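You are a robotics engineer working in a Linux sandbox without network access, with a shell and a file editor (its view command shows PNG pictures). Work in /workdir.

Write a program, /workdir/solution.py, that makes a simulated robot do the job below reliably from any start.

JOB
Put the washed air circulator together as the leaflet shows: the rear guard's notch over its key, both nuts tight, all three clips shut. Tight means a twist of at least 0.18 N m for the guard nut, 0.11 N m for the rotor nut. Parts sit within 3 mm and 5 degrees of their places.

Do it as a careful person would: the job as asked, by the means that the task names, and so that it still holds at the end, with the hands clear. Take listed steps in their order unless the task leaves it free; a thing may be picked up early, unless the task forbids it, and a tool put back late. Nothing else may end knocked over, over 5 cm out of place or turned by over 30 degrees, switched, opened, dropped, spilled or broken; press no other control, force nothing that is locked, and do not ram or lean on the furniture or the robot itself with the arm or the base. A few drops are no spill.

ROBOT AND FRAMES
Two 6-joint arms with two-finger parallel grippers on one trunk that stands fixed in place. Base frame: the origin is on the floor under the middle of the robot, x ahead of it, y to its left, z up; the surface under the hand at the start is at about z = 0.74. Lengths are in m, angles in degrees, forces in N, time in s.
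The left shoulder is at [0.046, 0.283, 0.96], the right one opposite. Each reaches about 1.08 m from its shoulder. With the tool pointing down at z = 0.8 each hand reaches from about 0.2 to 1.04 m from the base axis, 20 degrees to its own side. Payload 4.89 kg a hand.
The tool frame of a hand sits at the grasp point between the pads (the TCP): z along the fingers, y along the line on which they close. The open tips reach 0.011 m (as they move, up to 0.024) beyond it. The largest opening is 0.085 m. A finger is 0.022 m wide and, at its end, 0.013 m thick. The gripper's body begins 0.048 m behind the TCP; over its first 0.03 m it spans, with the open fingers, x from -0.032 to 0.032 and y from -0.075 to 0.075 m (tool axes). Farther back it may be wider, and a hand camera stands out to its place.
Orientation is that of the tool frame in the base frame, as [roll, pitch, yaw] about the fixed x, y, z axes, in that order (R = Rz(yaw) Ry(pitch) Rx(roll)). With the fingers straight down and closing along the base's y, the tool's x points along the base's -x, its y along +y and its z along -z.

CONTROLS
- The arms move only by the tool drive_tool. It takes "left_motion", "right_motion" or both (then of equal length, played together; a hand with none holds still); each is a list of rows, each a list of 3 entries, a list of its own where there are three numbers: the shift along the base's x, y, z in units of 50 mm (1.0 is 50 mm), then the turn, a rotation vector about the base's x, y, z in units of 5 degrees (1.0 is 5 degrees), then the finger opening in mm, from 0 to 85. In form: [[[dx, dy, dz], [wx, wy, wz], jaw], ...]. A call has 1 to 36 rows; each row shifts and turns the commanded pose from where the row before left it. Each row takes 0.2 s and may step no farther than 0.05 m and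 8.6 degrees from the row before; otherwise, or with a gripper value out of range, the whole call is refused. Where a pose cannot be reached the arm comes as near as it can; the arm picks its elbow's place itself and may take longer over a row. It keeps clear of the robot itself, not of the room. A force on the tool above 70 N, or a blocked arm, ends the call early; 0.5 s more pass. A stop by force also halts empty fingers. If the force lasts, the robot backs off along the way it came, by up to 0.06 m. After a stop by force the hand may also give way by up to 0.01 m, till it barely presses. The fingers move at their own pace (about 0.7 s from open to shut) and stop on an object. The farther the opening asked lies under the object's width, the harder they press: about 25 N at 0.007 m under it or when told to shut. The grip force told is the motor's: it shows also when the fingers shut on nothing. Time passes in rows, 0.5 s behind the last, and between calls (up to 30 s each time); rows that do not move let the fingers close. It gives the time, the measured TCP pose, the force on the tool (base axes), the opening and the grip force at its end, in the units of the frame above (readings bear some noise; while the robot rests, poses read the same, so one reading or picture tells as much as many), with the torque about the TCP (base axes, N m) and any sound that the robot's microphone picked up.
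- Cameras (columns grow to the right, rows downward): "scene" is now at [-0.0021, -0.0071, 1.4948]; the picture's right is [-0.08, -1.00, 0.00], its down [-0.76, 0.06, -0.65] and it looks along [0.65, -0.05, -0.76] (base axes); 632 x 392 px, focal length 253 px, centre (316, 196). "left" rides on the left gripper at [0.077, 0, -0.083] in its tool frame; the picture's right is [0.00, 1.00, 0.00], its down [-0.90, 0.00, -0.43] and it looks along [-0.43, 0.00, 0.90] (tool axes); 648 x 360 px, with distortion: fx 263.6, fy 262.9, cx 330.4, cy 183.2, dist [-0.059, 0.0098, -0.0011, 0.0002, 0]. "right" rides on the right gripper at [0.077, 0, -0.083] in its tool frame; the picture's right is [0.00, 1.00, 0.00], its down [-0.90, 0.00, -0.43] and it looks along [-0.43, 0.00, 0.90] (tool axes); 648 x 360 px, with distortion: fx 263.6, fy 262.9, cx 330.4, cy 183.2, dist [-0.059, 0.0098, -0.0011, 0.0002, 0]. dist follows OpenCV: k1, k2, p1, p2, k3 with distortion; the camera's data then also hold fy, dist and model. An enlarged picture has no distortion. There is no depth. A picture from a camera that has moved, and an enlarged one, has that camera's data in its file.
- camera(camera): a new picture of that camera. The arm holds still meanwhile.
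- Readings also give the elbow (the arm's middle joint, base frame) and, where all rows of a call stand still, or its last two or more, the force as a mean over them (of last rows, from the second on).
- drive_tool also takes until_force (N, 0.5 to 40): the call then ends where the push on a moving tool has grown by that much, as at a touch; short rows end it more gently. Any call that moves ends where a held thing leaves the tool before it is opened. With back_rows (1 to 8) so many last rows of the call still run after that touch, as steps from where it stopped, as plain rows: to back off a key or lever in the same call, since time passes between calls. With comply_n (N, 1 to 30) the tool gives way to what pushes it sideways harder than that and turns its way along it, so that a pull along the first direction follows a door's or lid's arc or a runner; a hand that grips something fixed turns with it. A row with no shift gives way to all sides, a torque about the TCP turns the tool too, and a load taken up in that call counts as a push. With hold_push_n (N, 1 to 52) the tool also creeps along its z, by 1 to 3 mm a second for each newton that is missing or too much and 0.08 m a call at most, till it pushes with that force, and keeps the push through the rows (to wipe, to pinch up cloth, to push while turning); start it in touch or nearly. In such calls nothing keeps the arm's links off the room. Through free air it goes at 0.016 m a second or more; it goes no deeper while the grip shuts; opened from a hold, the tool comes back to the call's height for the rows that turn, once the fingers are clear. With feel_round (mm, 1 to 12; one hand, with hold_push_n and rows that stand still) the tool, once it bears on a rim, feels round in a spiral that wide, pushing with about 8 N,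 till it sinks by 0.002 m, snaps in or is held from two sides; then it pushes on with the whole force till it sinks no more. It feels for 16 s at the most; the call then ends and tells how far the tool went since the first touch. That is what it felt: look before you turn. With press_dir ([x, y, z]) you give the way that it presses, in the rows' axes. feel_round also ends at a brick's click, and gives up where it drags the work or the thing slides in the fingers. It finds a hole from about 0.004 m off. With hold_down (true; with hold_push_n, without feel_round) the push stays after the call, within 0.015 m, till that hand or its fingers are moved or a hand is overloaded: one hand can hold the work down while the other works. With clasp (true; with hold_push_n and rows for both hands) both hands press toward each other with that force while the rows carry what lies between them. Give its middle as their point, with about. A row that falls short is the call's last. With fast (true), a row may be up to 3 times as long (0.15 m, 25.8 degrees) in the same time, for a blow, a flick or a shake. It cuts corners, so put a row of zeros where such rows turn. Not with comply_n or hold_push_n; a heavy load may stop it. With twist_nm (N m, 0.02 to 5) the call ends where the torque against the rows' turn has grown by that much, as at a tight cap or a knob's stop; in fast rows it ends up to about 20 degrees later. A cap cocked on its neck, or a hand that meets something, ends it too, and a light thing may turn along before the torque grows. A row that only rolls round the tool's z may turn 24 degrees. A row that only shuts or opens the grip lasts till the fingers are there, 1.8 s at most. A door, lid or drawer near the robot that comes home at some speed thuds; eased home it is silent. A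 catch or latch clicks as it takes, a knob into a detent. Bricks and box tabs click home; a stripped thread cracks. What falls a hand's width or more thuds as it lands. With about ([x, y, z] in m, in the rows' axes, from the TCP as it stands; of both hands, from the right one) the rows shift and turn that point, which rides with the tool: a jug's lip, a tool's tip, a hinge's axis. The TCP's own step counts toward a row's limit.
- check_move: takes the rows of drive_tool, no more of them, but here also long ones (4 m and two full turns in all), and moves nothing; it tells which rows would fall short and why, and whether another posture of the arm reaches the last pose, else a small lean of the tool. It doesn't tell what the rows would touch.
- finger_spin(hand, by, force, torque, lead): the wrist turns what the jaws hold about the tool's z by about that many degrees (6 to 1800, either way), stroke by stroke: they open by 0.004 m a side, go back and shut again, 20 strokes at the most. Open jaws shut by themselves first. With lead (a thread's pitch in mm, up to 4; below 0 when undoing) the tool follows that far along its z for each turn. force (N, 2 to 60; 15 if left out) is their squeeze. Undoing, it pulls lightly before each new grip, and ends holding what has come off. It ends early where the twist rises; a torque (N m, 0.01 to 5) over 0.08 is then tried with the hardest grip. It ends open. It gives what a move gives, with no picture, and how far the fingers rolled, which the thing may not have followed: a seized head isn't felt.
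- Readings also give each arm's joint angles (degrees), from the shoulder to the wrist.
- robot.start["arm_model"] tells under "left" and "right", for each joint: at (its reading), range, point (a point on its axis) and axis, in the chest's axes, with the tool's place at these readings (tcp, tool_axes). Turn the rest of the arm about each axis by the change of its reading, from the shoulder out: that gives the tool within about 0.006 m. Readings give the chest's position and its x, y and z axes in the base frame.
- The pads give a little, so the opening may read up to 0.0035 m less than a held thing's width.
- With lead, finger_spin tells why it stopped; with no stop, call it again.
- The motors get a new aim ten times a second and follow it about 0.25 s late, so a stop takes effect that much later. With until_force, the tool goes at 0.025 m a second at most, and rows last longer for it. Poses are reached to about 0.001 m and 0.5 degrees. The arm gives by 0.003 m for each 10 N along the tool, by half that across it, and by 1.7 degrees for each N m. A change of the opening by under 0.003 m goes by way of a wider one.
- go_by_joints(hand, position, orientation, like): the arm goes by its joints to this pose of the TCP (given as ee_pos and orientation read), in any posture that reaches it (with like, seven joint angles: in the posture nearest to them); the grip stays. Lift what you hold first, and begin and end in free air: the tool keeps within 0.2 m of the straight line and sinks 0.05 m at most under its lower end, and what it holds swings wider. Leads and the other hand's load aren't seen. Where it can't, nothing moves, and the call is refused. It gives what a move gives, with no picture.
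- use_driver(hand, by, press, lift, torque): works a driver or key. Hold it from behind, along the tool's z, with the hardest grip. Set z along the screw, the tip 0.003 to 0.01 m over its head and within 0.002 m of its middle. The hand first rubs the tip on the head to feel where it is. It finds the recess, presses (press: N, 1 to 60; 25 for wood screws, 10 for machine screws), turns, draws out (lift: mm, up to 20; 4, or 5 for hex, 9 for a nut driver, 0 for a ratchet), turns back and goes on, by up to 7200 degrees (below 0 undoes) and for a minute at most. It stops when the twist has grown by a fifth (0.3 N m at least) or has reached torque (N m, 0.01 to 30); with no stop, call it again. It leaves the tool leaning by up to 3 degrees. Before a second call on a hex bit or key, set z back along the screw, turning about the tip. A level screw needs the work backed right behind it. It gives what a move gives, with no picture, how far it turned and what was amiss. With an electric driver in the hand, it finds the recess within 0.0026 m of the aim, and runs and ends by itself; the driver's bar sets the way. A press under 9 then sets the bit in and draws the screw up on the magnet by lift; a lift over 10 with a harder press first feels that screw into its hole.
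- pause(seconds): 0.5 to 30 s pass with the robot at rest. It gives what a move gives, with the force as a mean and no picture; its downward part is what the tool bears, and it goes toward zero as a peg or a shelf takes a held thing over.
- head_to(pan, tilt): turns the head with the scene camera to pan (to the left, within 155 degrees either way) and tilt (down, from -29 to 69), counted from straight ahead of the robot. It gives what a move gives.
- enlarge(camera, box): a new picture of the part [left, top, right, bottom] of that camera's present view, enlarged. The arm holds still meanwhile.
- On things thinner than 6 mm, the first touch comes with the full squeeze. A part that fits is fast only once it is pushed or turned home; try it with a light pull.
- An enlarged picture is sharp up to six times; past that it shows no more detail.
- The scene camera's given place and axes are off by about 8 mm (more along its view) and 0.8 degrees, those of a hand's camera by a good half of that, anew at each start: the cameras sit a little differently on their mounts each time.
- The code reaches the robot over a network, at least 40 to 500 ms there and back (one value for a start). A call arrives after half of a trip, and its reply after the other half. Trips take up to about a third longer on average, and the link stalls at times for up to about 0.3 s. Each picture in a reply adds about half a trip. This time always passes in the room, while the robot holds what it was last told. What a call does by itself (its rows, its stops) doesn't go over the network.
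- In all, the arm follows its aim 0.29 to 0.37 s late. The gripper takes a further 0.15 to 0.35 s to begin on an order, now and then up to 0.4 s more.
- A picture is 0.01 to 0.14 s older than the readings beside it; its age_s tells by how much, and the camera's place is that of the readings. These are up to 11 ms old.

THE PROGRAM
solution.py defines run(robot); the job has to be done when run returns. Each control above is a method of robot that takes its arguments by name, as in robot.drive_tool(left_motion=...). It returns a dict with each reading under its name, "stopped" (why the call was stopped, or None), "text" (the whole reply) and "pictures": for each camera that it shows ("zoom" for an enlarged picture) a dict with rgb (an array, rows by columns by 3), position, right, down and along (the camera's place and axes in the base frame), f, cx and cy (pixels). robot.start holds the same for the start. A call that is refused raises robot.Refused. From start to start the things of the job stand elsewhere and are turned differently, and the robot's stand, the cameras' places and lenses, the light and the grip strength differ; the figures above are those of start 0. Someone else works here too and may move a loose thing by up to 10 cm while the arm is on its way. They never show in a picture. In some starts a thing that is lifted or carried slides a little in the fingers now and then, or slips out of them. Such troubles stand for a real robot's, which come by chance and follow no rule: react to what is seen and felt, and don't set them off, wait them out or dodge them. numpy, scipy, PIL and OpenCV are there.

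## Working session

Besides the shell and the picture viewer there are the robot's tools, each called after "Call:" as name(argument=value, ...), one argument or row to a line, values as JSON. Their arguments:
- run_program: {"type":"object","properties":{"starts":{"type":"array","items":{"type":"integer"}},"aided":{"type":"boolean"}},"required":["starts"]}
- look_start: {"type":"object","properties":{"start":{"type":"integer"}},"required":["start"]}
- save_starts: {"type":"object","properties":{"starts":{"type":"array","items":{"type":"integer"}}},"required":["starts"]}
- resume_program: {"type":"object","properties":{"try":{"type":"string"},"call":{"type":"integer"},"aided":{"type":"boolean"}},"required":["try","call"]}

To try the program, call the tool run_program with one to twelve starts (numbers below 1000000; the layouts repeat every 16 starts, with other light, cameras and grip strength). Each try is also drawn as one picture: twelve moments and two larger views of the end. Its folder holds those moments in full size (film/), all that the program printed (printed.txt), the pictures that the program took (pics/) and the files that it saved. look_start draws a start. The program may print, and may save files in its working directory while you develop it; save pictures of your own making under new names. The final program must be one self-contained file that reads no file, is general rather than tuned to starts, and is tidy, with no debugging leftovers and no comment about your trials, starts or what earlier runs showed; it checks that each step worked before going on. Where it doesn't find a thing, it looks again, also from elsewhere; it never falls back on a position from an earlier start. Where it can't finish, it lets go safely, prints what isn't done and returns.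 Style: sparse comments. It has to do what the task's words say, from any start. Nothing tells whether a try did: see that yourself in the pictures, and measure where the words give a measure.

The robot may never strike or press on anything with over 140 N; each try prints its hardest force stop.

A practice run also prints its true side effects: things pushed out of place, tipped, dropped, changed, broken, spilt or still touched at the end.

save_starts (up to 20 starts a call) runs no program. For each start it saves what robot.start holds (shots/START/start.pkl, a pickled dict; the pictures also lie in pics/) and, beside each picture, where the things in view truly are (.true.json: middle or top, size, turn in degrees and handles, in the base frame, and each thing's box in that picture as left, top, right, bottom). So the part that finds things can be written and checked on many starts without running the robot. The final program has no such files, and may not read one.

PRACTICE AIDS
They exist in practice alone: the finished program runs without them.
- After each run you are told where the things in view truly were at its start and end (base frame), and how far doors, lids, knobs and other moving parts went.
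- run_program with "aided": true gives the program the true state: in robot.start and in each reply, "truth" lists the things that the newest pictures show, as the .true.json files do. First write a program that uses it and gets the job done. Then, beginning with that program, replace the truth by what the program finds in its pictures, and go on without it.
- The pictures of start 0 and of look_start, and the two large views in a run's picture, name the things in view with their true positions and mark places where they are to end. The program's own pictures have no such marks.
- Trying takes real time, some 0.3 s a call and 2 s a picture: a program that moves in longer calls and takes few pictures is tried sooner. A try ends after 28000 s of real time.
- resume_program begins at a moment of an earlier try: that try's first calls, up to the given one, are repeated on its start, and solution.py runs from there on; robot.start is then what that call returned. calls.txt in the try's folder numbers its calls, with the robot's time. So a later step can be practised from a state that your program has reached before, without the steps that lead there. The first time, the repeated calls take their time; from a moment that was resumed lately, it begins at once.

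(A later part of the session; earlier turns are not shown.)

```bash
cd /workdir; sed -n 1,320p src/e_job.py
```

```text
# ---------------------------------------------------------------- the job

STATIONS = [(0.48, 0.25, 1.25, 0), (0.64, 0.16, 1.25, 10), (0.74, 0.3, 1.22, 10)]
AROUND = [dict(yaws=[0]), dict(yaws=[-100]), dict(yaws=[-30], leans=range(25, 56, 5), ways=[-60, -45, -30]),
          dict(yaws=[30], leans=range(25, 56, 5), ways=[60, 45, 30]), dict(yaws=[100])]
TABLE_PLAY = (0.015, 0.015, 0, 0, 0, 0)
FAN_PLAY = (0.004, 0.004, 0.012, 0, 0, 0)
STAND_OFF = 0.07
HOVER = 0.197
AWKWARD = 50.0
TRIES = 7


class Job:
    def __init__(self, robot):
        self.robot, self.room = robot, Room()
        self.arms = [Arm(robot, name, self.room) for name in ("left", "right")]
        self.motor, self.leaflet = Motor(), Leaflet()
        self.parts = [RearGuard(), GuardNut(), Rotor(), RotorNut(), FrontGuard()]
        self.rear, self.guard_nut, self.rotor, self.rotor_nut, self.front = self.parts
        self.room.things = [self.motor, self.leaflet, *self.parts]
        self.fan = [self.motor]
        self.unsafe_places = []

    def use(self, arm):
        for other in self.arms:
            if other is not arm:
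                other.park()
        self.arm = arm
        return arm

    # ------------------------------------------------------------ finding and measuring

    def survey(self):
        views = []
        for arm in self.arms:
            arm.park()
        for x, y, z, lean in STATIONS:
            for arm in self.arms:
                arm.travel([x, y * arm.side, z], tool_axes(0.0, lean, 0.0))
                views.append(arm.camera.shoot())
        return views

    def candidates(self, template, views, skip, count=3):
        """The likeliest places on the table for a template; known things other than those skipped hide the view."""
        hidden = [hull for other in self.room.placed(skip) for hull in other.hulls(0.003)]
        chart = Chart(views, hidden)
        peaks = chart.peaks(chart.score(template), count, max(0.04, skip[0].radius))
        return [p for score, p in peaks if score > 0.08]

    def get_bearings(self):
        """Finds everything on the table and corrects both cameras' mounts."""
        views = [View(arm.camera, arm.camera.first) for arm in self.arms]
        for thing in self.room.things:
            thing.p, thing.R = None, np.eye(3)
        for arm in self.arms:
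            arm.move([*arm.p[:2], max(arm.p[2], TABLE + 0.42)])
        views += self.survey()
        self.find_motor(views)
        for arm in self.arms:
            self.calibrate(arm)
        if not self.leaflet.locate(views):
            raise Trouble("the leaflet was not found")
        self.leaflet.home = self.leaflet.p
        for part in (self.front, self.rotor, self.rear, self.guard_nut, self.rotor_nut):
            part.p = next(iter(self.candidates(part.template, views, [part], 1)), None)
        for part in self.parts:
            self.find(part, views)

    def find_motor(self, views):
        """Also takes the table's colour round the motor as each camera's grey, and finds the leaflet roughly."""
        own = [[view for view in views if view.camera is arm.camera] for arm in self.arms]
        for arm, seen in zip(self.arms, own):
            arm.camera.grey = np.median([view.rgb for view in seen], (0, 1, 2)).astype(np.float32)
        places = self.candidates(self.motor.template, views, [self.motor], 1)
        if not places:
            raise Trouble("the motor was not found")
        self.motor.p = places[0]
        for arm, seen in zip(self.arms, own):
            arm.camera.grey = table_colour(seen, self.motor.p)
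        for view in views:
            view.layers.clear()
        if not self.leaflet.locate(views):
            raise Trouble("the leaflet was not found")

    def circle(self, arm, target, depth):
        """Takes the arm's camera round a point, and stops at each place."""
        self.use(arm)
        for options in AROUND:
            cost, p, R = arm.sight(target, np.array([0.0, 0.0, depth]), **options)
            if np.isfinite(cost):
                arm.travel(p, R, jaw=85)
                yield arm.camera

    def calibrate(self, arm):
        """Measures the bare motor, its key and the camera's mount from several sides."""
        motor = self.motor
        views = [camera.enlarge(motor.outline(0.012)) for camera in self.circle(arm, motor.p + 0.125 * UP, 0.12)]
        if len(views) < 3:
            raise Trouble("the motor cannot be seen from enough sides")
        p, _, shares, fix = fit(views, motor.edges[:2], motor.p, motor.R, reach=0.016, calibrate=True)
        if shares.min() < 0.5:
            raise Trouble("the motor is not where it was")
        arm.camera.fix = fix
        motor.p = fit(views, motor.edges, p, motor.R, reach=0.002)[0]
        if not motor.find_key(views):
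            raise Trouble("the motor's key was not found")

    def at_fan(self, part):
        return part.p[2] > TABLE + 0.08

    def glance(self, part, swing=15.0):
        """Measures a part from where the hand is."""
        view = self.arm.camera.enlarge(part.outline(0.016))
        if self.at_fan(part):
            return part.gauge(view, FAN_PLAY, part.fan_doubt, swing=swing)
        return part.gauge(view, TABLE_PLAY, ON_TABLE, swing=swing)

    def look_at(self, target, spot):
        """Brings the camera that suits best to where the target is at this spot of its tool frame."""
        choices = [(arm, *arm.sight(target, spot)) for arm in self.arms]
        arm, cost, p, R = min(choices, key=lambda choice: choice[1] + 10 * (choice[0] is not self.arm))
        if np.isfinite(cost):
            self.use(arm).travel(p, R, jaw=85)
        return np.isfinite(cost)

    def inspect(self, part):
        middle = part.p + part.height / 2 * UP
        return any(self.look_at(middle, part.spot + [0, 0, back]) and self.glance(part, 180.0) for back in (0, 0.09))

    def outlooks(self, near):
        """Sets of pictures: from over a place, from round it, then of the whole table."""
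        if near is not None:
            near = np.append(near[:2], TABLE)
            if self.look_at(near, np.array([0.0, 0.0, 0.36])):
                yield [self.arm.camera.shoot()]
            yield [camera.shoot() for camera in self.circle(self.arm, near, 0.3)]
        yield self.survey()

    def find(self, part, views=None):
        near = part.p
        if near is not None and self.inspect(part):
            return
        part.p = None
        for views in itertools.chain([views], self.outlooks(near)):
            for p in self.candidates(part.template, views, [part]) if views else ():
                part.p, part.R = p, np.eye(3)
                if self.inspect(part):
                    return
                part.p = None
        raise Trouble(f"the {part.name} was not found")

    def mark(self):
        """The piece by which the fan is measured."""
        return next(thing for thing in (self.front, self.rear, self.motor) if thing in self.fan)

    def centre_fan(self, p):
        for thing in self.fan:
            thing.p = np.append(p[:2], thing.p[2])

    def gauge_fan(self, hidden=(), swing=15.0):
        """Measures the fan from where the hand is; gives the picture, or None if the fan is not there."""
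        mark = self.mark()
        view = self.arm.camera.enlarge((self.rear if mark is self.front else mark).outline(0.016)).hide(hidden)
        if not mark.gauge(view, TABLE_PLAY, ON_TABLE, swing=swing):
            return None
        self.centre_fan(mark.p)
        if mark is self.front:
            self.rear.follow_clips(view, swing)
        return view

    def inspect_fan(self, swing=15.0):
        mark = self.mark()
        spot = mark.spot if mark is self.motor else self.rear.spot
        return self.gauge_fan(swing=swing) if self.look_at(self.motor.p + 0.13 * UP, spot) else None

    def find_fan(self):
        bare = self.mark() is self.motor
        template = self.motor.template if bare else self.rear.on_motor
        before = self.motor.p
        searches = (self.candidates(template, views, self.fan) for views in self.outlooks(before))
        for p in itertools.chain([before], itertools.chain.from_iterable(searches)):
            self.centre_fan(p)
            if self.inspect_fan(180.0):
                break
            self.centre_fan(before)
        else:
            raise Trouble("the fan was not found")
        if bare:
            self.calibrate(self.arm)

    def check_fan(self):
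        """Measures the fan past the side of the load."""
        arm, before = self.arm, self.motor.p
        middle, aside = arm.load.in_hand[0][1], 1.5 * arm.load.radius + 0.05
        spots = [np.array([0.0, y, 0.19]) for y in (middle - aside, middle + aside) if abs(y) < 0.21]
        cost, p, R = min((arm.sight(self.motor.p + 0.13 * UP, spot) for spot in spots), key=lambda c: c[0])
        if not np.isfinite(cost):
            raise Trouble("there is no view of the fan")
        arm.travel(p, R)
        if not self.gauge_fan(arm.load.hulls(0.004)):
            raise Trouble("the fan is not where it was")
        if self.mark() is self.motor and norm(self.motor.p - before) > 0.004:
            raise Trouble("the motor has moved and its key may have turned")

    def check_hold(self):
        """Measures how the load sits in the fingers."""
        arm, part = self.arm, self.arm.load
        if not arm.holds():
            raise Trouble(f"the {part.name} has left the fingers")
        closing = unit(arm.R[:, 1] * [1, 1, 0])
        frame = np.c_[np.cross(closing, UP), closing, UP]
        pinch = arm.p + (fingertip(arm.gap) - 0.008) * arm.R[:, 2]
        if part.gauge(arm.camera.enlarge(part.outline()), part.hold_play, part.hold_doubt, frame, pinch):
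            arm.take(part)

    # ------------------------------------------------------------ picking up and setting down

    def grip_poses(self, part, p, R):
        """Tool poses for each of the part's grips (rows) at each turn that it allows (columns)."""
        own_p, own_R, _ = part.grips()
        axes = R @ spin(part.turns)
        return p + np.einsum("tij,gj->gti", axes, own_p), axes[None] @ own_R[:, None]

    def grip_cost(self, arm, p, R, jaw, touching):
        options = dict(gap=jaw / 1000, touching=touching, with_load=False)
        return arm.cost(p, R, **options) + 0.3 * arm.cost(p - STAND_OFF * R[..., 2], R, **options)

    def seat_pose(self, part):
        return self.motor.p + part.rest * UP, self.motor.R if part is self.rear else np.eye(3)

    def plan_grip(self, part, target, upright=False):
        """The cost, the arm and the grip that suit both picking the part up and setting it down at the target."""
        def costs(arm, p, R):
            touching = [part, self.rear, *self.fan] if p[2] > TABLE + 0.08 else [part]
            with part.imagined_at(p, R):
                return self.grip_cost(arm, *self.grip_poses(part, p, R), part.jaw, touching)

        dislike = part.grips()[2]
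        dislike = np.where(upright & (dislike > 0), np.inf, dislike)
        axes = self.grip_poses(part, part.p, part.R)[1]
        shunned = sum(4 * np.maximum(35 - angle_between(axes, R), 0) for R in part.blocked)
        choices = []
        for arm in self.arms:
            cost = costs(arm, part.p, part.R) + shunned + (costs(arm, *target).min(1) + dislike)[:, None]
            choices.append((cost.min() + 5 * (arm is not self.arm), arm, np.unravel_index(cost.argmin(), cost.shape)))
        return min(choices, key=lambda choice: choice[0])

    def approach(self, part, target, upright=False):
        """Brings the open fingers round the part, after a look from just above it."""
        for _ in range(3):
            cost, arm, index = self.plan_grip(part, target, upright)
            if not np.isfinite(cost):
                raise Trouble(f"the {part.name} is out of reach")
            planned, R = (pose[index] for pose in self.grip_poses(part, part.p, part.R))
            self.use(arm).travel(planned - STAND_OFF * R[:, 2], R, jaw=part.jaw)
            if not self.glance(part):
                raise Trouble(f"the {part.name} is not where it was")
            p, R = (pose[index] for pose in self.grip_poses(part, part.p, part.R))
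            if norm(p - planned) < 0.004:
                break
        arm.move(p - 0.045 * R[:, 2], R)
        if not arm.move(p, R, step=0.004, until_force=3) and norm(arm.p - p) > 0.003:
            part.blocked.append(R)
            raise Trouble(f"the hand met something at the {part.name}")
        return arm

    def pick(self, part, target):
        arm = self.approach(part, target)
        arm.grip(0)
        if abs(arm.gap - part.width) > 0.004:
            raise Trouble(f"the fingers did not close on the {part.name}")
        arm.take(part)
        if self.at_fan(part):
            lifted = self.hover()
        else:
            part.home = part.p
            lifted = arm.lift(0.03)
        if not lifted:
            raise Trouble(f"the {part.name} did not lift")
        self.check_hold()

    def hover(self):
        """Takes the load straight up off the fan."""
        arm = self.arm
        return arm.move(arm.p + max(TABLE + HOVER - arm.load.p[2], 0.005) * UP, step=0.008, settle=1)

    def retreat(self):
        arm = self.arm
        arm.move(arm.p - STAND_OFF * arm.R[:, 2], step=0.02)

    def let_go(self):
        arm = self.arm
        jaw = arm.load.jaw
        arm.leave()
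        arm.grip(jaw)
        self.retreat()

    def easiest_turn(self, p, touching, change=0.0):
        """The level pose of the load at p that suits the arm best, if possible turned by so much from the present."""
        arm, part = self.arm, self.arm.load
        axes = spin(part.yaw + np.arange(0.0, 360.0, 10.0))
        q, R = arm.holding(p, axes)
        swing = angle_between(R, arm.R)
        cost = self.grip_cost(arm, q, R, part.jaw, touching) + 0.3 * arm.cost(q + 0.03 * UP, R, 0, touching=touching)
        return axes[(cost + 0.03 * swing + 0.5 * np.maximum(change - swing, 0)).argmin()]

    def set_down(self, place):
        """Sets the load down on the table; at a new place it lets go only after a touch."""
        arm, part = self.arm, self.arm.load
        R = self.easiest_turn(place, [part])
        arm.travel(*arm.holding(place + 0.03 * UP, R))
        self.check_hold()
        if arm.move(*arm.holding(place - 0.003 * UP, R), step=0.003, until_force=3) and place is not part.home:
            self.unsafe_places.append(place)
            raise Trouble(f"no table was felt under the {part.name}")
        self.let_go()
        part.p, part.R = place, R
```

```bash
cd /workdir; sed -n 320,640p src/e_job.py
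```

```text
    # ------------------------------------------------------------ making room

    def effort(self, part):
        """What it will cost to mount the part from where it lies, once the rear guard is on."""
        with self.rear.imagined_at(*self.seat_pose(self.rear)):
            return self.plan_grip(part, self.seat_pose(part))[0]

    def free_place(self, part):
        """A bare spot of the table from which the part is easy to mount."""
        chart = Chart(self.survey(), cell=0.01)
        bare = chart.score([("plain", disc(0, part.radius + 0.04, 0.0), 0, 0.95)])[::4, ::4] > 0.99
        places = np.c_[chart.xy[::4, ::4][bare], np.full(bare.sum(), TABLE)]
        room = self.room.clearance(places[:, None] + 0.01 * UP, part.radius, [part], table=False)
        for unsafe in self.unsafe_places:
            room[norm(places - unsafe) < 0.1] = 0
        stretch = np.min([abs(norm(places - arm.base) - 0.65) for arm in self.arms], 0)
        rank = norm(places - self.motor.p) + 2 * stretch - 3 * np.minimum(room, 0.12)
        for place in places[np.argsort(np.where(room > 0.03, rank, np.inf))[:min(12, (room > 0.03).sum())]]:
            with part.imagined_at(place, part.R):
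                if self.effort(part) < 0.6 * AWKWARD:
                    break
        else:
            raise Trouble(f"there is no free place for the {part.name}")
        return place, np.eye(3)

    def move_leaflet(self, goal):
        leaflet = self.leaflet
        for _ in range(3):
            if norm(goal - leaflet.p) < 0.012:
                return
            points, axes = leaflet.grips()
            costs = np.array([self.grip_cost(arm, points, axes, 60, [leaflet]) for arm in self.arms])
            if not np.isfinite(costs.min()):
                break
            side, flip = np.unravel_index(costs.argmin(), costs.shape)
            arm, p, R = self.use(self.arms[side]), points[flip], axes[flip]
            arm.travel(p - STAND_OFF * R[:, 2], R, jaw=60)
            if arm.move(p, R, step=0.004, until_force=2):
                arm.grip(0)
                there = p + goal - leaflet.p
                if 0.0015 < arm.gap < 0.007 and arm.move(p + 0.007 * UP, R, step=0.002):
                    arm.move(there + 0.007 * UP, R, step=0.004, until_force=8)
                    arm.move([*arm.p[:2], p[2]], R, step=0.002)
                    leaflet.p = leaflet.p + (arm.p - p) * [1, 1, 0]
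                arm.grip(60)
            self.retreat()
            leaflet.locate(self.survey())
        if norm(goal - leaflet.p) >= 0.012:
            raise Trouble("the leaflet could not be moved")

    def bring_near(self, part):
        """Takes a part to a better place; the leaflet stands aside meanwhile if it is in the arm's way."""
        leaflet, target = self.leaflet, self.free_place(part)
        aside = leaflet.home + 0.075 * leaflet.R[:, 1]
        with leaflet.imagined_at(aside, leaflet.R):
            helps = np.isfinite(self.plan_grip(part, target)[0])
        if helps and not np.isfinite(self.plan_grip(part, target)[0]):
            self.move_leaflet(aside)
        self.pick(part, target)
        self.set_down(target[0])
        self.find(part)

    def make_room(self, part):
        if self.effort(part) > AWKWARD:
            self.bring_near(part)
        self.move_leaflet(self.leaflet.home)

    # ------------------------------------------------------------ mounting

    def lower(self, part, R):
        """Lowers the load onto the fan; True once it rests where it should."""
        arm = self.arm

        def pose(height, twist=0.0):
            return arm.holding(self.motor.p + height * UP, R @ spin(twist))

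        def seated():
            return part.p[2] - TABLE < part.rest + 0.002 and tilt_of(part.R) < 3

        arm.travel(*pose(HOVER))
        self.check_hold()
        arm.move(*pose(max(part.entry, SHAFT_TOP) + 0.008), step=0.004)
        if part.entry < SHAFT_TOP:
            if not arm.move(*pose(part.entry + 0.008), step=0.004, until_force=3):
                return False
            self.check_hold()
        arm.move(*pose(part.entry + 0.004), step=0.002)
        if part is self.rear:
            self.ease_on(*pose(part.rest))
            self.check_hold()
            if not seated() and part.p[2] - TABLE < part.rest + 0.004:
                # The plate rests on the key: a small turn each way lets the notch drop over it.
                for twist in (4.0, -4.0, 0.0):
                    arm.move(*pose(part.rest - 0.0005, twist), step=0.002, until_force=2)
                self.check_hold()
            return seated()
        arm.move(*pose(part.rest - 0.002), step=0.002, until_force=3)
        if arm.holds() and not seated():
            arm.feel_in()
            arm.move(arm.p - (part.p[2] - TABLE - part.rest + 0.002) * UP, step=0.002, until_force=3)
        return arm.holds() and seated()

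    def ease_on(self, p, R):
        """Goes down to this pose and gives way to the side that the load is pushed to."""
        arm = self.arm
        free = arm.feel()
        for _ in range(6):
            if arm.move(p, R, step=0.002, until_force=2):
                return
            push = (arm.feel() - free) * [1, 1, 0]
            if norm(push) > 0.7:
                p = p + 0.0007 * unit(push)
                arm.move([*p[:2], arm.p[2] + 0.0005], R)

    def place(self, part):
        for attempt in range(4):
            self.check_fan()
            seat, R = self.seat_pose(part)
            if self.lower(part, R if part is self.rear else self.easiest_turn(seat, self.fan, 25.0 * attempt)):
                self.let_go()
                return
            self.hover()
            self.check_hold()
        raise Trouble(f"the {part.name} does not go on")

    def sits(self, part):
        """Whether the part, as last measured, is at its place on the fan."""
        p, R = self.seat_pose(part)
        off = part.p - p
        turned = abs(wrap(part.yaw - yaw_of(R))) if part is self.rear else 0.0
        return norm(off[:2]) < 0.007 and off[2] < 0.0025 and tilt_of(part.R) < 3 and turned < 3

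    def mount(self, part):
        if not self.sits(part):
            if part is self.front and not self.at_fan(part):
                self.open_clips()
            if not np.isfinite(self.plan_grip(part, self.seat_pose(part))[0]):
                self.bring_near(part)
            self.pick(part, self.seat_pose(part))
            self.place(part)
            if not (self.glance(part) and self.sits(part)):
                raise Trouble(f"the {part.name} is not seen at its place")
        self.fan.append(part)
        self.centre_fan(self.mark().p)
        part.R = spin(part.yaw)

    def spin_nut(self, nut, by):
        """Turns the nut and looks at it; True if the twist rose to the nut's torque."""
        arm = self.approach(nut, (nut.p, nut.R), upright=True)
        firm = arm.spin(by=by, lead=nut.pitch if by > 0 else -nut.pitch, torque=nut.twist if by > 0 else 0.4)
        arm.grip(nut.jaw)
        self.retreat()
        if not self.glance(nut):
            raise Trouble(f"the {nut.name} is not seen on the fan")
        return firm

    def tighten(self, nut):
        for _ in range(6):
            if self.spin_nut(nut, 900):
                if nut.p[2] - TABLE < nut.seat + 0.003:
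                    return
                self.spin_nut(nut, -900)
        raise Trouble(f"the {nut.name} is not tight")

    # ------------------------------------------------------------ clips

    def view_clips(self):
        view = self.inspect_fan()
        if not view:
            raise Trouble("the fan is not where it was")
        return view

    def clip_swing(self, view, angle, expected):
        """How far a clip is swung up; where the one view doesn't show what is expected, more are taken."""
        if abs(self.rear.clip_swing([view], angle) - expected) <= (0 if expected else 20):
            return expected
        around = self.circle(self.arm, self.motor.p + 0.14 * UP, 0.22)
        return self.rear.clip_swing([view] + [camera.enlarge(self.rear.outline(0.016)) for camera in around], angle)

    def clip_path(self, angle, swings, lean, flip):
        """Tool poses that take the clip at this angle of the rear guard through these swings about its hinge."""
        way = self.rear.yaw + angle
        R, out, a = tool_axes(way + flip, lean, way), radial(way), np.radians(swings)[:, None]
        tip = self.rear.p + 0.102 * out + 0.0315 * UP + 0.019 * (out * np.cos(a) + UP * np.sin(a))
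        return tip - fingertip(0.016) * R[:, 2], np.tile(R, (len(a), 1, 1))

    def swing_clip(self, angle, start, end):
        choices = []
        for arm, lean, flip in itertools.product(self.arms, range(0, 31, 5), (0, 180)):
            p, R = self.clip_path(angle, np.linspace(start, end, 12), lean, flip)
            cost = self.grip_cost(arm, p, R, 32, self.fan).max() + 2 * lean + 5 * (arm is not self.arm)
            choices.append((cost, arm, p, R))
        cost, arm, p, R = min(choices, key=lambda choice: choice[0])
        if not np.isfinite(cost):
            raise Trouble("a clip is out of reach")
        self.use(arm).travel(p[0] - STAND_OFF * R[0, :, 2], R[0], jaw=32)
        arm.move(p[0] - 0.04 * R[0, :, 2], R[0])
        if arm.move(p[0], R[0], step=0.003, until_force=3):
            arm.grip(14)
            arm.follow(p[1:], R[1:], settle=2)
            arm.grip(32)
        self.retreat()

    def open_clips(self):
        """Swings back any clip that would be in the front guard's way."""
        for _ in range(5):
            view = self.view_clips()
            swing, angle = max((self.clip_swing(view, angle, 0), angle) for angle in CLIP_TURNS)
            if swing < 50:
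                return
            self.swing_clip(angle, swing, 5)
        raise Trouble("a clip is in the front guard's way")

    def shut_clips(self):
        for attempt in range(8):
            view = self.view_clips()
            for angle in np.roll(CLIP_TURNS, attempt):
                hooked = self.rear.is_hooked(view, angle)
                swing = self.clip_swing(view, angle, 90 if hooked else 0)
                if swing < 90 or not hooked:
                    self.swing_clip(angle, min(swing, 70), 88)
                    break
            else:
                return
        raise Trouble("a clip is not shut")

    # ------------------------------------------------------------ the whole

    def empty_hand(self):
        arm, part = self.arm, self.arm.load
        if part:
            arm.drive(arm.still(4))
            if arm.holds():
                if norm((part.p - self.motor.p)[:2]) < 0.03:
                    self.hover()
                self.set_down(part.home)
                return
            self.let_go()
            over_fan = norm((part.p - self.motor.p)[:2]) < 0.03
            part.p = self.seat_pose(part)[0] if over_fan else np.append(part.p[:2], TABLE)
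            part.R = spin(part.yaw)
        elif arm.clearance(arm.p, arm.R) < 0.004:
            arm.grip(min(85.0, max(arm.jaw, 1000 * arm.gap + 16)))
            self.retreat()

    def recover(self, part):
        """Empties the hand, then finds the fan and the part again."""
        self.empty_hand()
        loose = part and part not in self.fan
        if loose and part.p is not None and self.at_fan(part) and self.inspect(part):
            return
        self.find_fan()
        if loose:
            self.find(part)

    def persist(self, step, part=None):
        for attempt in range(TRIES):
            try:
                if attempt and step != self.get_bearings:
                    self.recover(part)
                return step(part) if part else step()
            except Trouble as trouble:
                if attempt == TRIES - 1:
                    raise
                print(f"Looking again, because {trouble}.")

    def steps(self):
        return [("finding the parts", self.get_bearings, None),
                *((f"{part.name} within reach", self.make_room, part) for part in self.parts[1:]),
                ("rear guard on", self.mount, self.rear),
                ("guard nut on", self.mount, self.guard_nut),
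                ("guard nut tight", self.tighten, self.guard_nut),
                ("rotor on", self.mount, self.rotor),
                ("rotor nut on", self.mount, self.rotor_nut),
                ("rotor nut tight", self.tighten, self.rotor_nut),
                ("front guard on", self.mount, self.front),
                ("clips shut", self.shut_clips, None)]

    def stand_clear(self):
        try:
            self.empty_hand()
            if self.leaflet.home is not None:
                self.move_leaflet(self.leaflet.home)
            for arm in self.arms:
                arm.park()
        except (Trouble, self.robot.Refused) as trouble:
            print(f"Clearing away is not done: {trouble}.")


def run(robot):
    job = Job(robot)
    steps = job.steps()
    try:
        while steps:
            job.persist(*steps[0][1:])
            steps.pop(0)
        print("The air circulator is assembled.")
    except (Trouble, robot.Refused) as trouble:
        print(f"Stopped, because {trouble}. Not done: {', '.join(step[0] for step in steps)}.")
    job.stand_clear()
```

```bash
cd /workdir; cat sum.sh lg.sh fl.sh dev/spy.py dev/g.py dev/off.py dev/ed.py; ./sum.sh 036
```

```text
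#!/bin/bash
# sum.sh runprefix : notable events
for d in runs/$1_*; do echo "## $d"; grep -E "TROUBLE|Traceback|Error|lower False|swing [0-9]|  lift|FAIL|heard|left the tool|route [0-9]+ [0-9]{2}" $d/log.txt | grep -vE "swing_clip|swing [0-9]+ 1 views|  lift|click|rotor nut HELD FAIL" | awk '!/click/||!/drive_tool \{\} None/' | ./fl.sh ${2:-140} | head -${3:-14}; done
#!/bin/bash
# lg.sh run from to
awk -v a=$2 -v b=$3 '$1>=a&&$1<=b' runs/$1/log.txt | grep -vE '^ *[0-9]+ +[0-9.]+ (plan_grip|lower|sits|candidates|spin_nut|find)( |$)' | sed 's/stopped in row/row/; s/(\(left\|right\) hand): the force on the tool changed by as much as was asked; the commanded pose now[a-z ]*/FORCE/; s/ [0-9.]*s$//; s/  */ /g; s/truetilt/tt/' | cut -c1-${4:-230}
#!/bin/bash
grep -vE '^ *[0-9]+ +[0-9.]+ (plan_grip|lower|sits|candidates|spin_nut|empty_hand|find_fan|free_place)( |$)' | sed 's/stopped in row/row/; s/ [0-9.]*s$//; s/  */ /g; s/truetilt/tt/; s/; the commanded pose is now the measured one//; s/(\(left\|right\) hand): the force on the tool changed by as much as was asked; the commanded pose now[a-z ]*/FORCE/; s/drive_tool //' | cut -c1-${1:-150}


# ======== development spy
import pickle as _pk, time as _tm, traceback as _tb, base64 as _b64
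_LOG=open('log.txt','w');_S=dict(n=0,clock=0,T={},k=0)
_NM={'motor':'circulator motor','rear guard':'rear wire guard','front guard':'front wire guard'}
np.set_printoptions(precision=1,suppress=True,linewidth=200)
def _log(*a):print(f"{_S['n']:4d} {_S['clock']:6.1f}",*a,file=_LOG,flush=True)
class _Robot:
    def __init__(s,r):
        s._r=r;s.start=r.start;s.Refused=r.Refused
    def __getattr__(s,name):
        f=getattr(s._r,name)
        def g(**k):
            _S['n']+=1;r=f(**k);_S['clock']=r.get('clock',_S['clock'])
            if name in('camera','enlarge'):_S['T']={t['name']:t for t in r.get('truth',[])}
            if r.get('stopped') or r.get('heard') or name=='finger_spin' or 'feel_round' in k:
                h=k.get('hand') or ('left' if 'left_motion' in k else 'right')
                _log('     >',name,{a:b for a,b in k.items() if 'motion' not in a},str(r.get('stopped'))[:170],{a:b for a,b in r.items() if not a.startswith(('left','right','chest','head','text','pict','truth','clock','stopped'))},'z',r[h+'_ee_pos'][2],'gap',r[h+'_finger_gap'],'F',r[h+'_force'])
            return r
        return g
def _vs(t):
    d=_S['T'].get(_NM.get(t.name,t.name))
    if not d or t.p is None:return ''
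    c=t.p+t.R@np.array([-.0095*(t.name=='rear guard'),0,{'motor':.0845,'rear guard':.021}.get(t.name,t.height/2)])
    e=(c-d['centre'])*1e3
    if t.name=='rotor':e=e[2:]
    y=f" dyaw {wrap(t.yaw-d['yaw']+90):.1f}" if t.name in('motor','rear guard') else ''
    return f"| err {e} truetilt {d.get('tilt')}{y}"
def _ti(s,m):Exception.__init__(s,m);_log('!! TROUBLE',m)
Trouble.__init__=_ti
_fit=fit
def fit(*a,**k):
    r=_fit(*a,**k);_S['sh']=r[2];return r
_gauge=Thing.gauge
_feel=Arm.feel
def _fl(a):
    r=_feel(a);_log('     feel',r);return r
Arm.feel=_fl
def _g(self,view,*a,**k):
    p0,R0=self.p,self.R;t0=_tm.process_time();ok=_gauge(self,view,*a,**k)
    _log('   gauge',self.name,'HELD' if self.in_hand else '','ok' if ok else 'FAIL',(_S['sh']*100).astype(int),'p',(self.p-[0,0,TABLE])*1e3,'moved',(self.p-p0)*1e3,f'tilt {tilt_of(self.R):.1f}',_vs(self),f'{_tm.process_time()-t0:.1f}s')
    _pk.dump(dict(n=_S['n'],name=self.name,p0=p0,R0=R0,p=self.p,R=self.R,a=a,k=k,ok=ok,fix=view.camera.fix,grey=view.camera.grey,held=bool(self.in_hand),T=_S['T'],
        view={k:v for k,v in view.__dict__.items() if k not in('camera','layers','rgb')},open=np.packbits(view.layer('open')>.5)),open('gauges.pkl','ab'))
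    return ok
Thing.gauge=_g
def _wrap(name):
    f=getattr(Job,name)
    def g(self,*a,**k):
        _log(name,*[getattr(x,'name',x) for x in a if isinstance(x,(Thing,Arm,int,float,bool))])
        r=f(self,*a,**k)
        if name=='plan_grip':
            R=self.grip_poses(a[0],a[0].p,a[0].R)[1][r[2]];_log('   -> plan',r[1].name,f'lean {tilt_of(-R):.0f} cost {r[0]:.0f}')
        elif name=='calibrate':_log('   -> fix',a[0].camera.fix*1e3,_vs(self.motor))
        elif name=='candidates':_log('   ->',[p[:2]*1e3 for p in r])
        elif name=='free_place':_log('   -> place',r[0]*1e3)
        elif isinstance(r,(bool,np.bool_)):_log('   ->',name,r)
        return r
    setattr(Job,name,g)
for _n in _WRAP:_wrap(_n)
def _state(job):
    return dict(things=[{k:v for k,v in t.__dict__.items()} for t in job.room.things],fan=[job.room.things.index(t) for t in job.fan],
        cams=[{k:(v if k!='first' else dict(v,rgb=None)) for k,v in a.camera.__dict__.items() if k!='arm'} for a in job.arms],arm=job.arms.index(job.arm),jaws=[a.jaw for a in job.arms],
        model=job.robot.start['arm_model'],n=_S['n'])
_steps=Job.steps
def _st(job):
    S=_steps(job);first=0
    if _RESUME:
        D=_pk.loads(_b64.b64decode(_RESUME));first=D['i'];_S['n']=D['n']
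        for t,d in zip(job.room.things,D['things']):t.__dict__.update(d)
        job.fan=[job.room.things[i] for i in D['fan']];job.arm=job.arms[D['arm']]
        for a,d,j in zip(job.arms,D['cams'],D['jaws']):a.camera.__dict__.update(d);a.camera.first['rgb']=np.zeros((360,648,3),np.uint8);a.jaw=j
    job._S=S
    return S[first:_LAST]
_persist=Job.persist
def _ps(job,step,part=None):
    i=[k for k,x in enumerate(job._S) if x[1]==step and x[2] is part][0]
    _log('=====',i,job._S[i][0])
    if i==1 or i>4:
        job.arm.drive(job.arm.still(1));_pk.dump(dict(_state(job),i=i),open(f'state{i}.pkl','wb'))
    _persist(job,step,part)
Job.persist=_ps
_cs=RearGuard.clip_swing
def _h(s,v,a):
    r=_cs(s,v,a);h=s.p+s.R@spin(a)@CLIP_HINGE
    t=[x['now'] for k,x in _S['T'].items() if 'clip' in k and norm(x['pivot']-h)<.02]
    if len(v)>1 or (t and abs(t[0]-r)>20):_log('     swing',a,len(v),'views',r,'true',t)
    return r
RearGuard.clip_swing=_h
_lf=Arm.lift
def _l2(a,rise):
    p=a.p;r=_lf(a,rise);c=a.clearance(a.p,a.R)
    if c<.012 or norm((a.p-p)[:2])>.005:_log('     lift',(a.p-p)*1e3,f'room {c*1e3:.1f}')
    return r
Arm.lift=_l2
_gr=Arm.grip
def _g2(a,j):
    _gr(a,j)
    if j<20:_log(f'     grip {j} gap {a.gap*1e3:.1f}')
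Arm.grip=_g2
_rt=Arm.route
def _r(a,p,R):
    t=_tm.process_time();w=_rt(a,p,R);t=_tm.process_time()-t
    if t>1:_log(f'     route {len(w)} {t:.1f}s')
    return w
Arm.route=_r
_ll=Leaflet.locate
def _l(s,v):
    r=_ll(s,v);d=_S['T'].get('leaflet')
    _log('     leaflet',r,s.p*1e3 if r else '',((s.p+.0965*s.R[:,1]-d['centre'])[:2]*1e3,round(wrap(s.yaw-d['yaw']),1)) if d and r else '');return r
Leaflet.locate=_l
Job.steps=_st
_run=run
def run(robot):
    r=_Robot(robot)
    if _RESUME:
        D=_pk.loads(_b64.b64decode(_RESUME));r.start=dict(robot.start,arm_model=D['model'],pictures={n:dict(c['first'],rgb=np.zeros((360,648,3),np.uint8)) for n,c in zip(('left','right'),D['cams'])})
    try:_run(r)
    except Exception:
        _log(_tb.format_exc());print(_tb.format_exc()[-600:])
    _log('END')
exec(open('dev/off.py').read())
CLS={c.name:c for c in (Motor,RearGuard,GuardNut,Rotor,RotorNut,FrontGuard)}
NM={'motor':'circulator motor','rear guard':'rear wire guard','front guard':'front wire guard'}
def gauges(run):
    f=open(f'runs/{run}/gauges.pkl','rb');G=[]
    while 1:
        try:G.append(pickle.load(f))
        except EOFError:return [dict(g,run=run) for g in G]
import json,functools
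@functools.cache
def metas(run):return [(f,json.load(open(f))) for f in sorted(glob.glob(f'runs/{run}/pics/*.json')) if 'true' not in f]
def view_of(g):
    v=View.__new__(View);v.__dict__.update(g['view']);v.camera=types.SimpleNamespace(fix=g['fix'],grey=g['grey'])
    fs=min((norm(np.subtract(j['position'],v.position))+abs(j['cx']-.5-v.centre[0])*1e-3+abs(j['f']-v.focal[0])*1e-3+1e-6*abs(int(os.path.basename(f)[:3])-1.2*g['n']),f[:-4]+'png') for f,j in metas(g['run']))[1:]
    v.rgb=np.array(Image.open(fs[0]).convert('RGB'));v.layers={'open':np.unpackbits(g['open'])[:v.rgb.shape[0]*v.rgb.shape[1]].reshape(v.rgb.shape[:2]).astype(np.float32)}
    return v
def regauge(g):
    t=CLS[g['name']]();t.p,t.R=g['p0'],g['R0'];v=view_of(g);ok=t.gauge(v,*g['a'],**g['k']);return t,v,ok
def pic(g,t=None,v=None):
    v=v or view_of(g);im=draw(v,CLS[g['name']].edges,*((t.p,t.R) if t else (g['p'],g['R'])))
    im[v.layer('open')<.5]=im[v.layer('open')<.5]*.7+[0,0,70]
    cv2.putText(im,f"{g['run'][4:]} {g['n']} {g['ok']}",(3,14),0,.5,(255,255,0),1);return im
if __name__=='__main__' and len(sys.argv)>1:
    ims=[]
    for a in sys.argv[1:]:
        run,ns=a.split(':');G={g['n']:g for g in gauges(run)}
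        ims+=[pic(G[int(n)]) for n in ns.split(',')]
    sheet(ims,2 if len(ims)<=6 else 3,s=1.4 if len(ims)<=4 else 1)
"""offline helpers"""
import pickle,sys,glob,os,types,json,functools,time,numpy as np
from PIL import Image
src='\n\n'.join(open(f).read() for f in sorted(glob.glob('/workdir/src/[a-z]_*.py')))
exec(src,globals())
np.set_printoptions(precision=1,suppress=True,linewidth=200)
def load(run,i):
    D=pickle.load(open(f'/workdir/runs/{run}/state{i}.pkl','rb'))
    class Rb: Refused=KeyError
    r=Rb();r.start=dict(pickle.load(open(sorted(glob.glob('/workdir/shots/*/start.pkl'))[0],'rb')),arm_model=D['model'])
    job=Job(r)
    for t,d in zip(job.room.things,D['things']):t.__dict__.update(d)
    job.fan=[job.room.things[i] for i in D['fan']];job.arm=job.arms[D['arm']]
    for a,d,j in zip(job.arms,D['cams'],D['jaws']):a.camera.__dict__.update(d);a.jaw=j
    return job
def draw(v,edges,p,R):
    im=v.rgb.copy()
    for e in edges:
        for u in silhouette(v,e,p,R)[1]:
            if np.isfinite(u).all() and abs(u).max()<5000:cv2.circle(im,tuple(int(round(x)) for x in u),1,(255,0,255),-1)
    return im
def sheet(ims,cols,s=1,name='m'):
    w,h=int(420*s),int(280*s);rows=-(-len(ims)//cols);S=np.zeros((rows*h,cols*w,3),np.uint8)
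    for i,im in enumerate(ims):
        k=min(w/im.shape[1],h/im.shape[0]);im=cv2.resize(im,None,fx=k,fy=k,interpolation=cv2.INTER_AREA)[:h,:w]
        S[i//cols*h:i//cols*h+im.shape[0],i%cols*w:i%cols*w+im.shape[1]]=im
    Image.fromarray(S).save(f'/workdir/pics/{name}.png')
STARTS=[int(os.path.basename(f)[:-4]) for f in glob.glob('/workdir/data/*.pkl') if os.path.basename(f)[:-4].isdigit()]
def sub(f,a,b,n=1):
    f='/workdir/src/'+{'a':'a_base','b':'b_vision','c':'c_arm','d':'d_parts','e':'e_job'}[f]+'.py'
    s=open(f).read();assert a in s,(f,a);open(f,'w').write(s.replace(a,b,n))
def between(f,a,b,new):
    f='/workdir/src/'+{'a':'a_base','b':'b_vision','c':'c_arm','d':'d_parts','e':'e_job'}[f]+'.py'
    s=open(f).read();i=s.index(a);j=s.index(b,i+1) if b else len(s);open(f,'w').write(s[:i]+new+s[j:])
## runs/036_start80
## runs/036_start81
 200 723.0 swing 120 6 views 10 true [-0.0]
 206 738.0 > {} row 5 (left hand): the held thing left the tool {} z 0.8416 gap 0.0 F [-0.2, -0.9, -1.5]
 206 738.0 !! TROUBLE the front guard did not lift
 267 857.4 swing 120 6 views 10 true [-0.0]
## runs/036_start82
 148 496.7 !! TROUBLE the fingers did not close on the rotor nut
 154 510.1 gauge rotor nut FAIL [0] p [904.9 -85.4 0. ] moved [0. 0. 0.] tilt 0.0 | err [-76.1 -56.4 -0.5] tt 0
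 156 512.8 gauge rotor nut FAIL [0] p [904.9 -85.4 0. ] moved [0. 0. 0.] tilt 0.0 | err [-76.1 -56.4 -0.5] tt 0
## runs/036_start83
 214 782.4 swing 0 6 views 0 true [-0.0]
 219 796.0 !! TROUBLE the fingers did not close on the front guard
 225 807.2 gauge front guard FAIL [11 0] p [ 711. -220.7 0. ] moved [0. 0. 0.] tilt 0.0 | err [-92. 28.3 0.5] tt 0
 227 809.8 gauge front guard FAIL [13 0] p [ 711. -220.7 0. ] moved [0. 0. 0.] tilt 0.0 | err [-92. 28.3 0.5] tt 0
 251 871.6 -> lower False
## runs/036_start84
 128 285.9 -> lower False
 153 336.2 !! TROUBLE the fingers did not close on the guard nut
 159 349.3 gauge guard nut FAIL [0 0 0] p [680.7 319.2 0. ] moved [0. 0. 0.] tilt 0.0 | err [-74.3 2.2 -0.5] tt 0
 161 352.2 gauge guard nut FAIL [0 0 0] p [680.7 319.2 0. ] moved [0. 0. 0.] tilt 0.0 | err [-74.3 2.2 -0.5] tt 0
 311 975.4 swing 0 6 views 0 true [-0.0]
 348 1062.3 swing 0 6 views 30 true [31.0]
## runs/036_start85
 198 743.8 swing 0 6 views 0 true [-0.0]
 207 777.1 > {} row 36 (right hand): the held thing left the tool {'heard': 'thud'} z 1.1575 gap 0.0002 F [0.5, 0.3, -0.9]
 207 777.1 !! TROUBLE the right arm was stopped: row 36 (right hand): the held thing left the tool
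 214 789.5 gauge front guard FAIL [4 0] p [669. -76.1 0. ] moved [0. 0. 0.] tilt 0.0 | err [137. 4.9 0.5] tt 0
 216 792.1 gauge front guard FAIL [9 0] p [669. -76.1 0. ] moved [0. 0. 0.] tilt 0.0 | err [137. 4.9 0.5] tt 0
 254 866.6 swing 0 6 views 0 true [-0.0]
## runs/036_start86
 65 143.2 !! TROUBLE the rotor is out of reach
 96 211.4 !! TROUBLE the rotor is out of reach
 159 350.4 !! TROUBLE no table was felt under the rotor
 180 389.9 gauge rotor FAIL [0 0] p [1075.4 141.9 0. ] moved [0. 0. 0.] tilt 0.0 | err [-2.] tt 5
 182 392.2 gauge rotor FAIL [0 0] p [1075.4 141.9 0. ] moved [0. 0. 0.] tilt 0.0 | err [-2.] tt 5
 197 424.8 gauge rotor FAIL [ 0 25] p [ 955.8 -574.6 0. ] moved [0. 0. 0.] tilt 0.0 | err [-2.] tt 5
 199 427.0 gauge rotor FAIL [ 0 50] p [ 955.8 -574.6 0. ] moved [0. 0. 0.] tilt 0.0 | err [-2.] tt 5
 201 434.6 gauge rotor FAIL [10 45] p [642.9 124.3 0. ] moved [0. 0. 0.] tilt 0.0 | err [-2.] tt 5
 203 436.8 gauge rotor FAIL [10 20] p [642.9 124.3 0. ] moved [0. 0. 0.] tilt 0.0 | err [-2.] tt 5
 205 443.4 gauge rotor FAIL [0 0] p [ 879.7 -702.8 0. ] moved [0. 0. 0.] tilt 0.0 | err [-2.] tt 5
 207 445.5 gauge rotor FAIL [0 4] p [ 879.7 -702.8 0. ] moved [0. 0. 0.] tilt 0.0 | err [-2.] tt 5
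 395 1140.9 gauge front guard HELD FAIL [43 49] p [798.1 -45.9 196.1] moved [0. 0. 0.] tilt 0.4 | err [-0.1 1.2 -0.4] tt 1
 398 1145.8 gauge front guard HELD FAIL [42 47] p [796.5 -46.4 155.1] moved [0. 0. 0.] tilt 0.3 | err [ 0.6 0.7 -0.4] tt 0
## runs/036_start87
 131 475.6 > {} row 16 (right hand): the held thing left the tool {'heard': 'thud'} z 1.0061 gap 0.0 F [0.4, -0.1, -0.4]
 131 475.6 !! TROUBLE the right arm was stopped: row 16 (right hand): the held thing left the tool
 139 492.9 gauge rotor FAIL [10 33] p [787.9 -63.2 0. ] moved [0. 0. 0.] tilt 0.0 | err [0.] tt 1
 141 495.7 gauge rotor FAIL [ 8 29] p [787.9 -63.2 0. ] moved [0. 0. 0.] tilt 0.0 | err [0.] tt 1
 219 811.3 gauge rear guard FAIL [ 23 14 11 12 64 100] p [760.4 126.1 104.3] moved [0. 0. 0.] tilt 0.0 | err [-1.3 -0.2 -0.7] tt 0 dyaw 0.4
 219 811.3 !! TROUBLE the fan is not where it was
 237 852.9 > {} row 5 (left hand): the held thing left the tool {} z 0.8403 gap 0.0 F [-0.3, 0.3, 0.3]
 237 852.9 !! TROUBLE the front guard did not lift
```

```bash
cd /workdir; ls runs | tail -12; ./lg.sh 036_start86 20 215 170
```

```text
035_start67
035_start68
035_start74
035_start79
036_start80
036_start81
036_start82
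036_start83
036_start84
036_start85
036_start86
036_start87
 27 49.0 -> fix [ 2.3 -0.2 -12.1 5.6 1.2 -4.1] | err [-0.1 0.9 0.5] tt 0 dyaw 0.6
 27 49.0 calibrate right
 38 75.8 -> fix [ 0.2 -0.4 -2.3 1.4 5.3 -1.8] | err [0.6 0.8 0.5] tt 0 dyaw 0.2
 38 75.8 leaflet True [759.3 194.3 740. ] (array([3. , 2.8]), np.float64(-0.6))
 38 75.8 -> [array([1028., -116.])]
 38 75.8 -> [array([1071.2, 142.7])]
 38 75.8 -> [array([ 561.3, -106.7])]
 38 75.8 -> [array([662., 116.])]
 38 75.8 -> [array([816. , 130.9])]
 40 87.7 gauge rear guard ok [100 90 100 93 95 100] p [ 559.7 -107.2 -0. ] moved [-1.6 -0.6 -0. ] tilt 0.0 | err [ 0.3 1.4 -0. ] tt 0 dyaw -0.4
 42 90.8 gauge guard nut ok [77 94 75] p [665.4 110. 0. ] moved [ 3.4 -6. 0. ] tilt 0.0 | err [ 0.4 1. -0.5] tt 0
 46 106.1 gauge rotor ok [ 89 100] p [1076.1 141.8 0. ] moved [ 4.9 -0.9 0. ] tilt 0.0 | err [0.] tt 0
 48 109.1 gauge rotor nut ok [94] p [814. 129.8 0. ] moved [-2. -1. 0.] tilt 0.0 | err [-0. 0.8 -0.5] tt 0
 51 121.6 gauge front guard ok [ 86 100] p [1027.9 -116.9 0. ] moved [-0.1 -0.9 0. ] tilt 0.0 | err [-0.1 1.1 0.5] tt 0
 51 121.6 ===== 1 guard nut within reach
 52 122.8 -> plan right lean 0 cost 6
 52 122.8 move_leaflet
 52 122.8 ===== 2 rotor within reach
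 52 122.8 -> plan left lean 0 cost inf
 52 122.8 bring_near rotor
 52 122.8 free_place rotor
 52 122.8 survey
 65 143.2 -> plan right lean 0 cost 0
 65 143.2 -> place [360. 120. 740.]
 65 143.2 -> plan left lean 0 cost inf
 65 143.2 -> plan left lean 0 cost inf
 65 143.2 !! TROUBLE the rotor is out of reach
 65 143.2 recover rotor
 65 143.2 empty_hand
 65 143.2 find_fan
 68 151.9 gauge motor ok [97 55 80] p [798.5 -45.1 0. ] moved [-0. 0.1 -0. ] tilt 0.0 | err [0.5 0.9 0.5] tt 0 dyaw 0.2
 68 151.9 calibrate right
 78 170.7 -> fix [ 0.3 -0.3 -2.2 1.7 5. -0.8] | err [0.6 0.9 0.5] tt 0 dyaw 0.3
 82 186.8 gauge rotor ok [ 89 100] p [1076.1 141.6 0. ] moved [ 0. -0.2 0. ] tilt 0.0 | err [0.] tt 0
 82 186.8 -> plan left lean 0 cost inf
 82 186.8 bring_near rotor
 82 186.8 free_place rotor
 82 186.8 survey
 96 211.4 -> plan left lean 5 cost 5
 96 211.4 -> place [360. 120. 740.]
 96 211.4 -> plan left lean 0 cost inf
 96 211.4 -> plan left lean 0 cost inf
 96 211.4 !! TROUBLE the rotor is out of reach
 96 211.4 recover rotor
 96 211.4 empty_hand
 96 211.4 find_fan
 99 219.9 gauge motor ok [81 47 83] p [798.1 -45. 0. ] moved [-0.6 0.1 0. ] tilt 0.0 | err [0.1 1. 0.5] tt 0 dyaw 0.3
 99 219.9 calibrate left
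 109 238.8 -> fix [ 2.5 -0.4 -12.1 4.8 1.4 -4.6] | err [0.1 1. 0.5] tt 0 dyaw 0.7
 111 243.5 gauge rotor ok [ 92 100] p [1075.7 142.1 0. ] moved [-0.4 0.5 0. ] tilt 0.0 | err [0.] tt 0
 111 243.5 -> plan left lean 0 cost inf
 111 243.5 bring_near rotor
 111 243.5 free_place rotor
 111 243.5 survey
 125 268.3 -> plan left lean 5 cost 5
 125 268.3 -> place [360. 120. 740.]
 125 268.3 -> plan left lean 50 cost 106
 125 268.3 -> plan left lean 0 cost inf
 125 268.3 move_leaflet
 129 282.8 grip 0 gap 2.7
 134 294.5 survey
 147 315.2 leaflet True [759.6 277.4 740. ] (array([3.4, 3.8]), np.float64(-0.2))
 147 315.2 -> plan left lean 45 cost 93
 150 326.6 gauge rotor ok [ 85 100] p [1075.4 141.9 0. ] moved [-0.3 -0.2 -0. ] tilt 0.0 | err [0.] tt 0
 153 333.1 grip 0 gap 35.8
 154 334.9 lift [ 0. -7.7 29.4] room 25.3
 155 334.9 gauge rotor HELD ok [ 64 100] p [1075.9 136.2 29.4] moved [0.5 2. 0. ] tilt 0.6 | err [0.4] tt 0
 155 334.9 set_down
 158 346.7 gauge rotor HELD ok [ 68 100] p [357.7 119.1 29.9] moved [-0.8 0.1 -0. ] tilt 0.6 | err [-0.1] tt 1
 159 350.4 !! TROUBLE no table was felt under the rotor
 159 350.4 recover rotor
 159 350.4 empty_hand
 160 352.0 set_down
 163 359.1 gauge rotor HELD ok [ 63 100] p [581.7 124.3 1.9] moved [ 1. -0.8 0.9] tilt 4.5 | err [-0.2] tt 4
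 164 360.6 > drive_tool {'until_force': 3} row 2 FORCE's line, as far along as the tool got {} z 0.7815 gap 0.0358 F [0.5, -1.5, 1.0]
 166 363.8 find_fan
 168 367.3 gauge motor ok [83 50 80] p [797.8 -45. 0. ] moved [-0.3 -0. -0. ] tilt 0.0 | err [-0.2 1. 0.5] tt 0 dyaw 0.7
 168 367.3 calibrate left
 178 385.5 -> fix [ 2.8 -0.4 -12.3 4.9 -0.8 -1.3] | err [-0.1 1.1 0.5] tt 0 dyaw -0.1
 180 389.9 gauge rotor FAIL [0 0] p [1075.4 141.9 0. ] moved [0. 0. 0.] tilt 0.0 | err [-2.] tt 5
 182 392.2 gauge rotor FAIL [0 0] p [1075.4 141.9 0. ] moved [0. 0. 0.] tilt 0.0 | err [-2.] tt 5
 184 394.6 -> []
 194 414.4 -> [array([ 955.8, -574.6]), array([642.9, 124.3]), array([ 879.7, -702.8])]
 197 424.8 gauge rotor FAIL [ 0 25] p [ 955.8 -574.6 0. ] moved [0. 0. 0.] tilt 0.0 | err [-2.] tt 5
 199 427.0 gauge rotor FAIL [ 0 50] p [ 955.8 -574.6 0. ] moved [0. 0. 0.] tilt 0.0 | err [-2.] tt 5
 201 434.6 gauge rotor FAIL [10 45] p [642.9 124.3 0. ] moved [0. 0. 0.] tilt 0.0 | err [-2.] tt 5
 203 436.8 gauge rotor FAIL [10 20] p [642.9 124.3 0. ] moved [0. 0. 0.] tilt 0.0 | err [-2.] tt 5
 205 443.4 gauge rotor FAIL [0 0] p [ 879.7 -702.8 0. ] moved [0. 0. 0.] tilt 0.0 | err [-2.] tt 5
 207 445.5 gauge rotor FAIL [0 4] p [ 879.7 -702.8 0. ] moved [0. 0. 0.] tilt 0.0 | err [-2.] tt 5
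 207 445.5 survey
```

```bash
cd /workdir; sed -n 150,170p runs/036_start86/calls.txt | cut -c1-400; ls runs/036_start86 runs/036_start86/film; ./lg.sh 036_start86 207 260 170
```

```text
150 326.7 s enlarge
151 327.9 s drive_tool
152 331.0 s drive_tool
153 333.1 s drive_tool
154 334.9 s drive_tool
155 335.0 s enlarge
156 343.5 s drive_tool
157 346.7 s drive_tool
158 346.8 s enlarge
159 350.4 s drive_tool
160 352.0 s drive_tool
161 354.3 s drive_tool
162 359.1 s drive_tool
163 359.1 s enlarge
164 360.6 s drive_tool
165 362.0 s drive_tool
166 363.8 s drive_tool
167 367.3 s drive_tool
168 367.4 s enlarge
169 368.8 s drive_tool
170 368.9 s enlarge
runs/036_start86:
calls.txt
film
film.png
gauges.pkl
log.txt
pics
printed.txt
solution.py
state1.pkl
state10.pkl
state11.pkl
state12.pkl
state5.pkl
state6.pkl
state7.pkl
state8.pkl
state9.pkl

runs/036_start86/film:
00_0s.png
01_29s.png
02_88s.png
03_123s.png
04_158s.png
05_235s.png
06_302s.png
07_425s.png
08_536s.png
09_702s.png
10_1119s.png
11_1222s.png
 207 445.5 gauge rotor FAIL [0 4] p [ 879.7 -702.8 0. ] moved [0. 0. 0.] tilt 0.0 | err [-2.] tt 5
 207 445.5 survey
 220 463.7 -> [array([581.4, 123.8]), array([646.7, 92. ]), array([520., 82.])]
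 223 471.8 gauge rotor ok [66 29] p [581.6 124. -0. ] moved [ 0.2 0.2 -0. ] tilt 0.0 | err [-2.] tt 5
 223 471.8 -> plan right lean 0 cost 0
 223 471.8 move_leaflet
 227 489.7 grip 0 gap 2.9
 232 502.7 survey
 245 522.5 leaflet True [756.9 198.1 740. ] (array([2.7, 1.5]), np.float64(-0.8))
 245 522.5 ===== 3 rotor nut within reach
 245 522.5 -> plan right lean 20 cost 31
 245 522.5 move_leaflet
 245 522.5 ===== 4 front guard within reach
 245 522.5 -> plan right lean 35 cost 41
 245 522.5 move_leaflet
 245 522.5 ===== 5 rear guard on
 246 529.4 -> sits False
 246 529.4 -> plan right lean 18 cost 8
 246 529.4 -> plan right lean 18 cost 8
 249 535.8 gauge rear guard ok [91 76 98 97 92 64] p [ 559.1 -106.6 0. ] moved [-0.6 0.7 0. ] tilt 0.0 | err [-0.2 2. 0. ] tt 0 dyaw -0.3
 252 541.9 grip 0 gap 7.2
 254 543.7 gauge rear guard HELD ok [84 91 97 83 64 50] p [ 558.8 -105.2 30.2] moved [0.3 2.7 0.4] tilt 0.6 | err [-0.4 1.7 0.3] tt 1 dyaw 0.4
 256 550.0 gauge motor ok [84 54 83] p [798.3 -45. 0. ] moved [ 0.4 -0.2 -0. ] tilt 0.0 | err [0.3 1. 0.5] tt 0 dyaw -0.1
 258 555.4 gauge rear guard HELD ok [72 81 87 93 0 21] p [798.9 -42.9 197.4] moved [-0.2 1.7 -0.2] tilt 0.1 | err [2. 1. 0.4] tt 0 dyaw -1.2
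```

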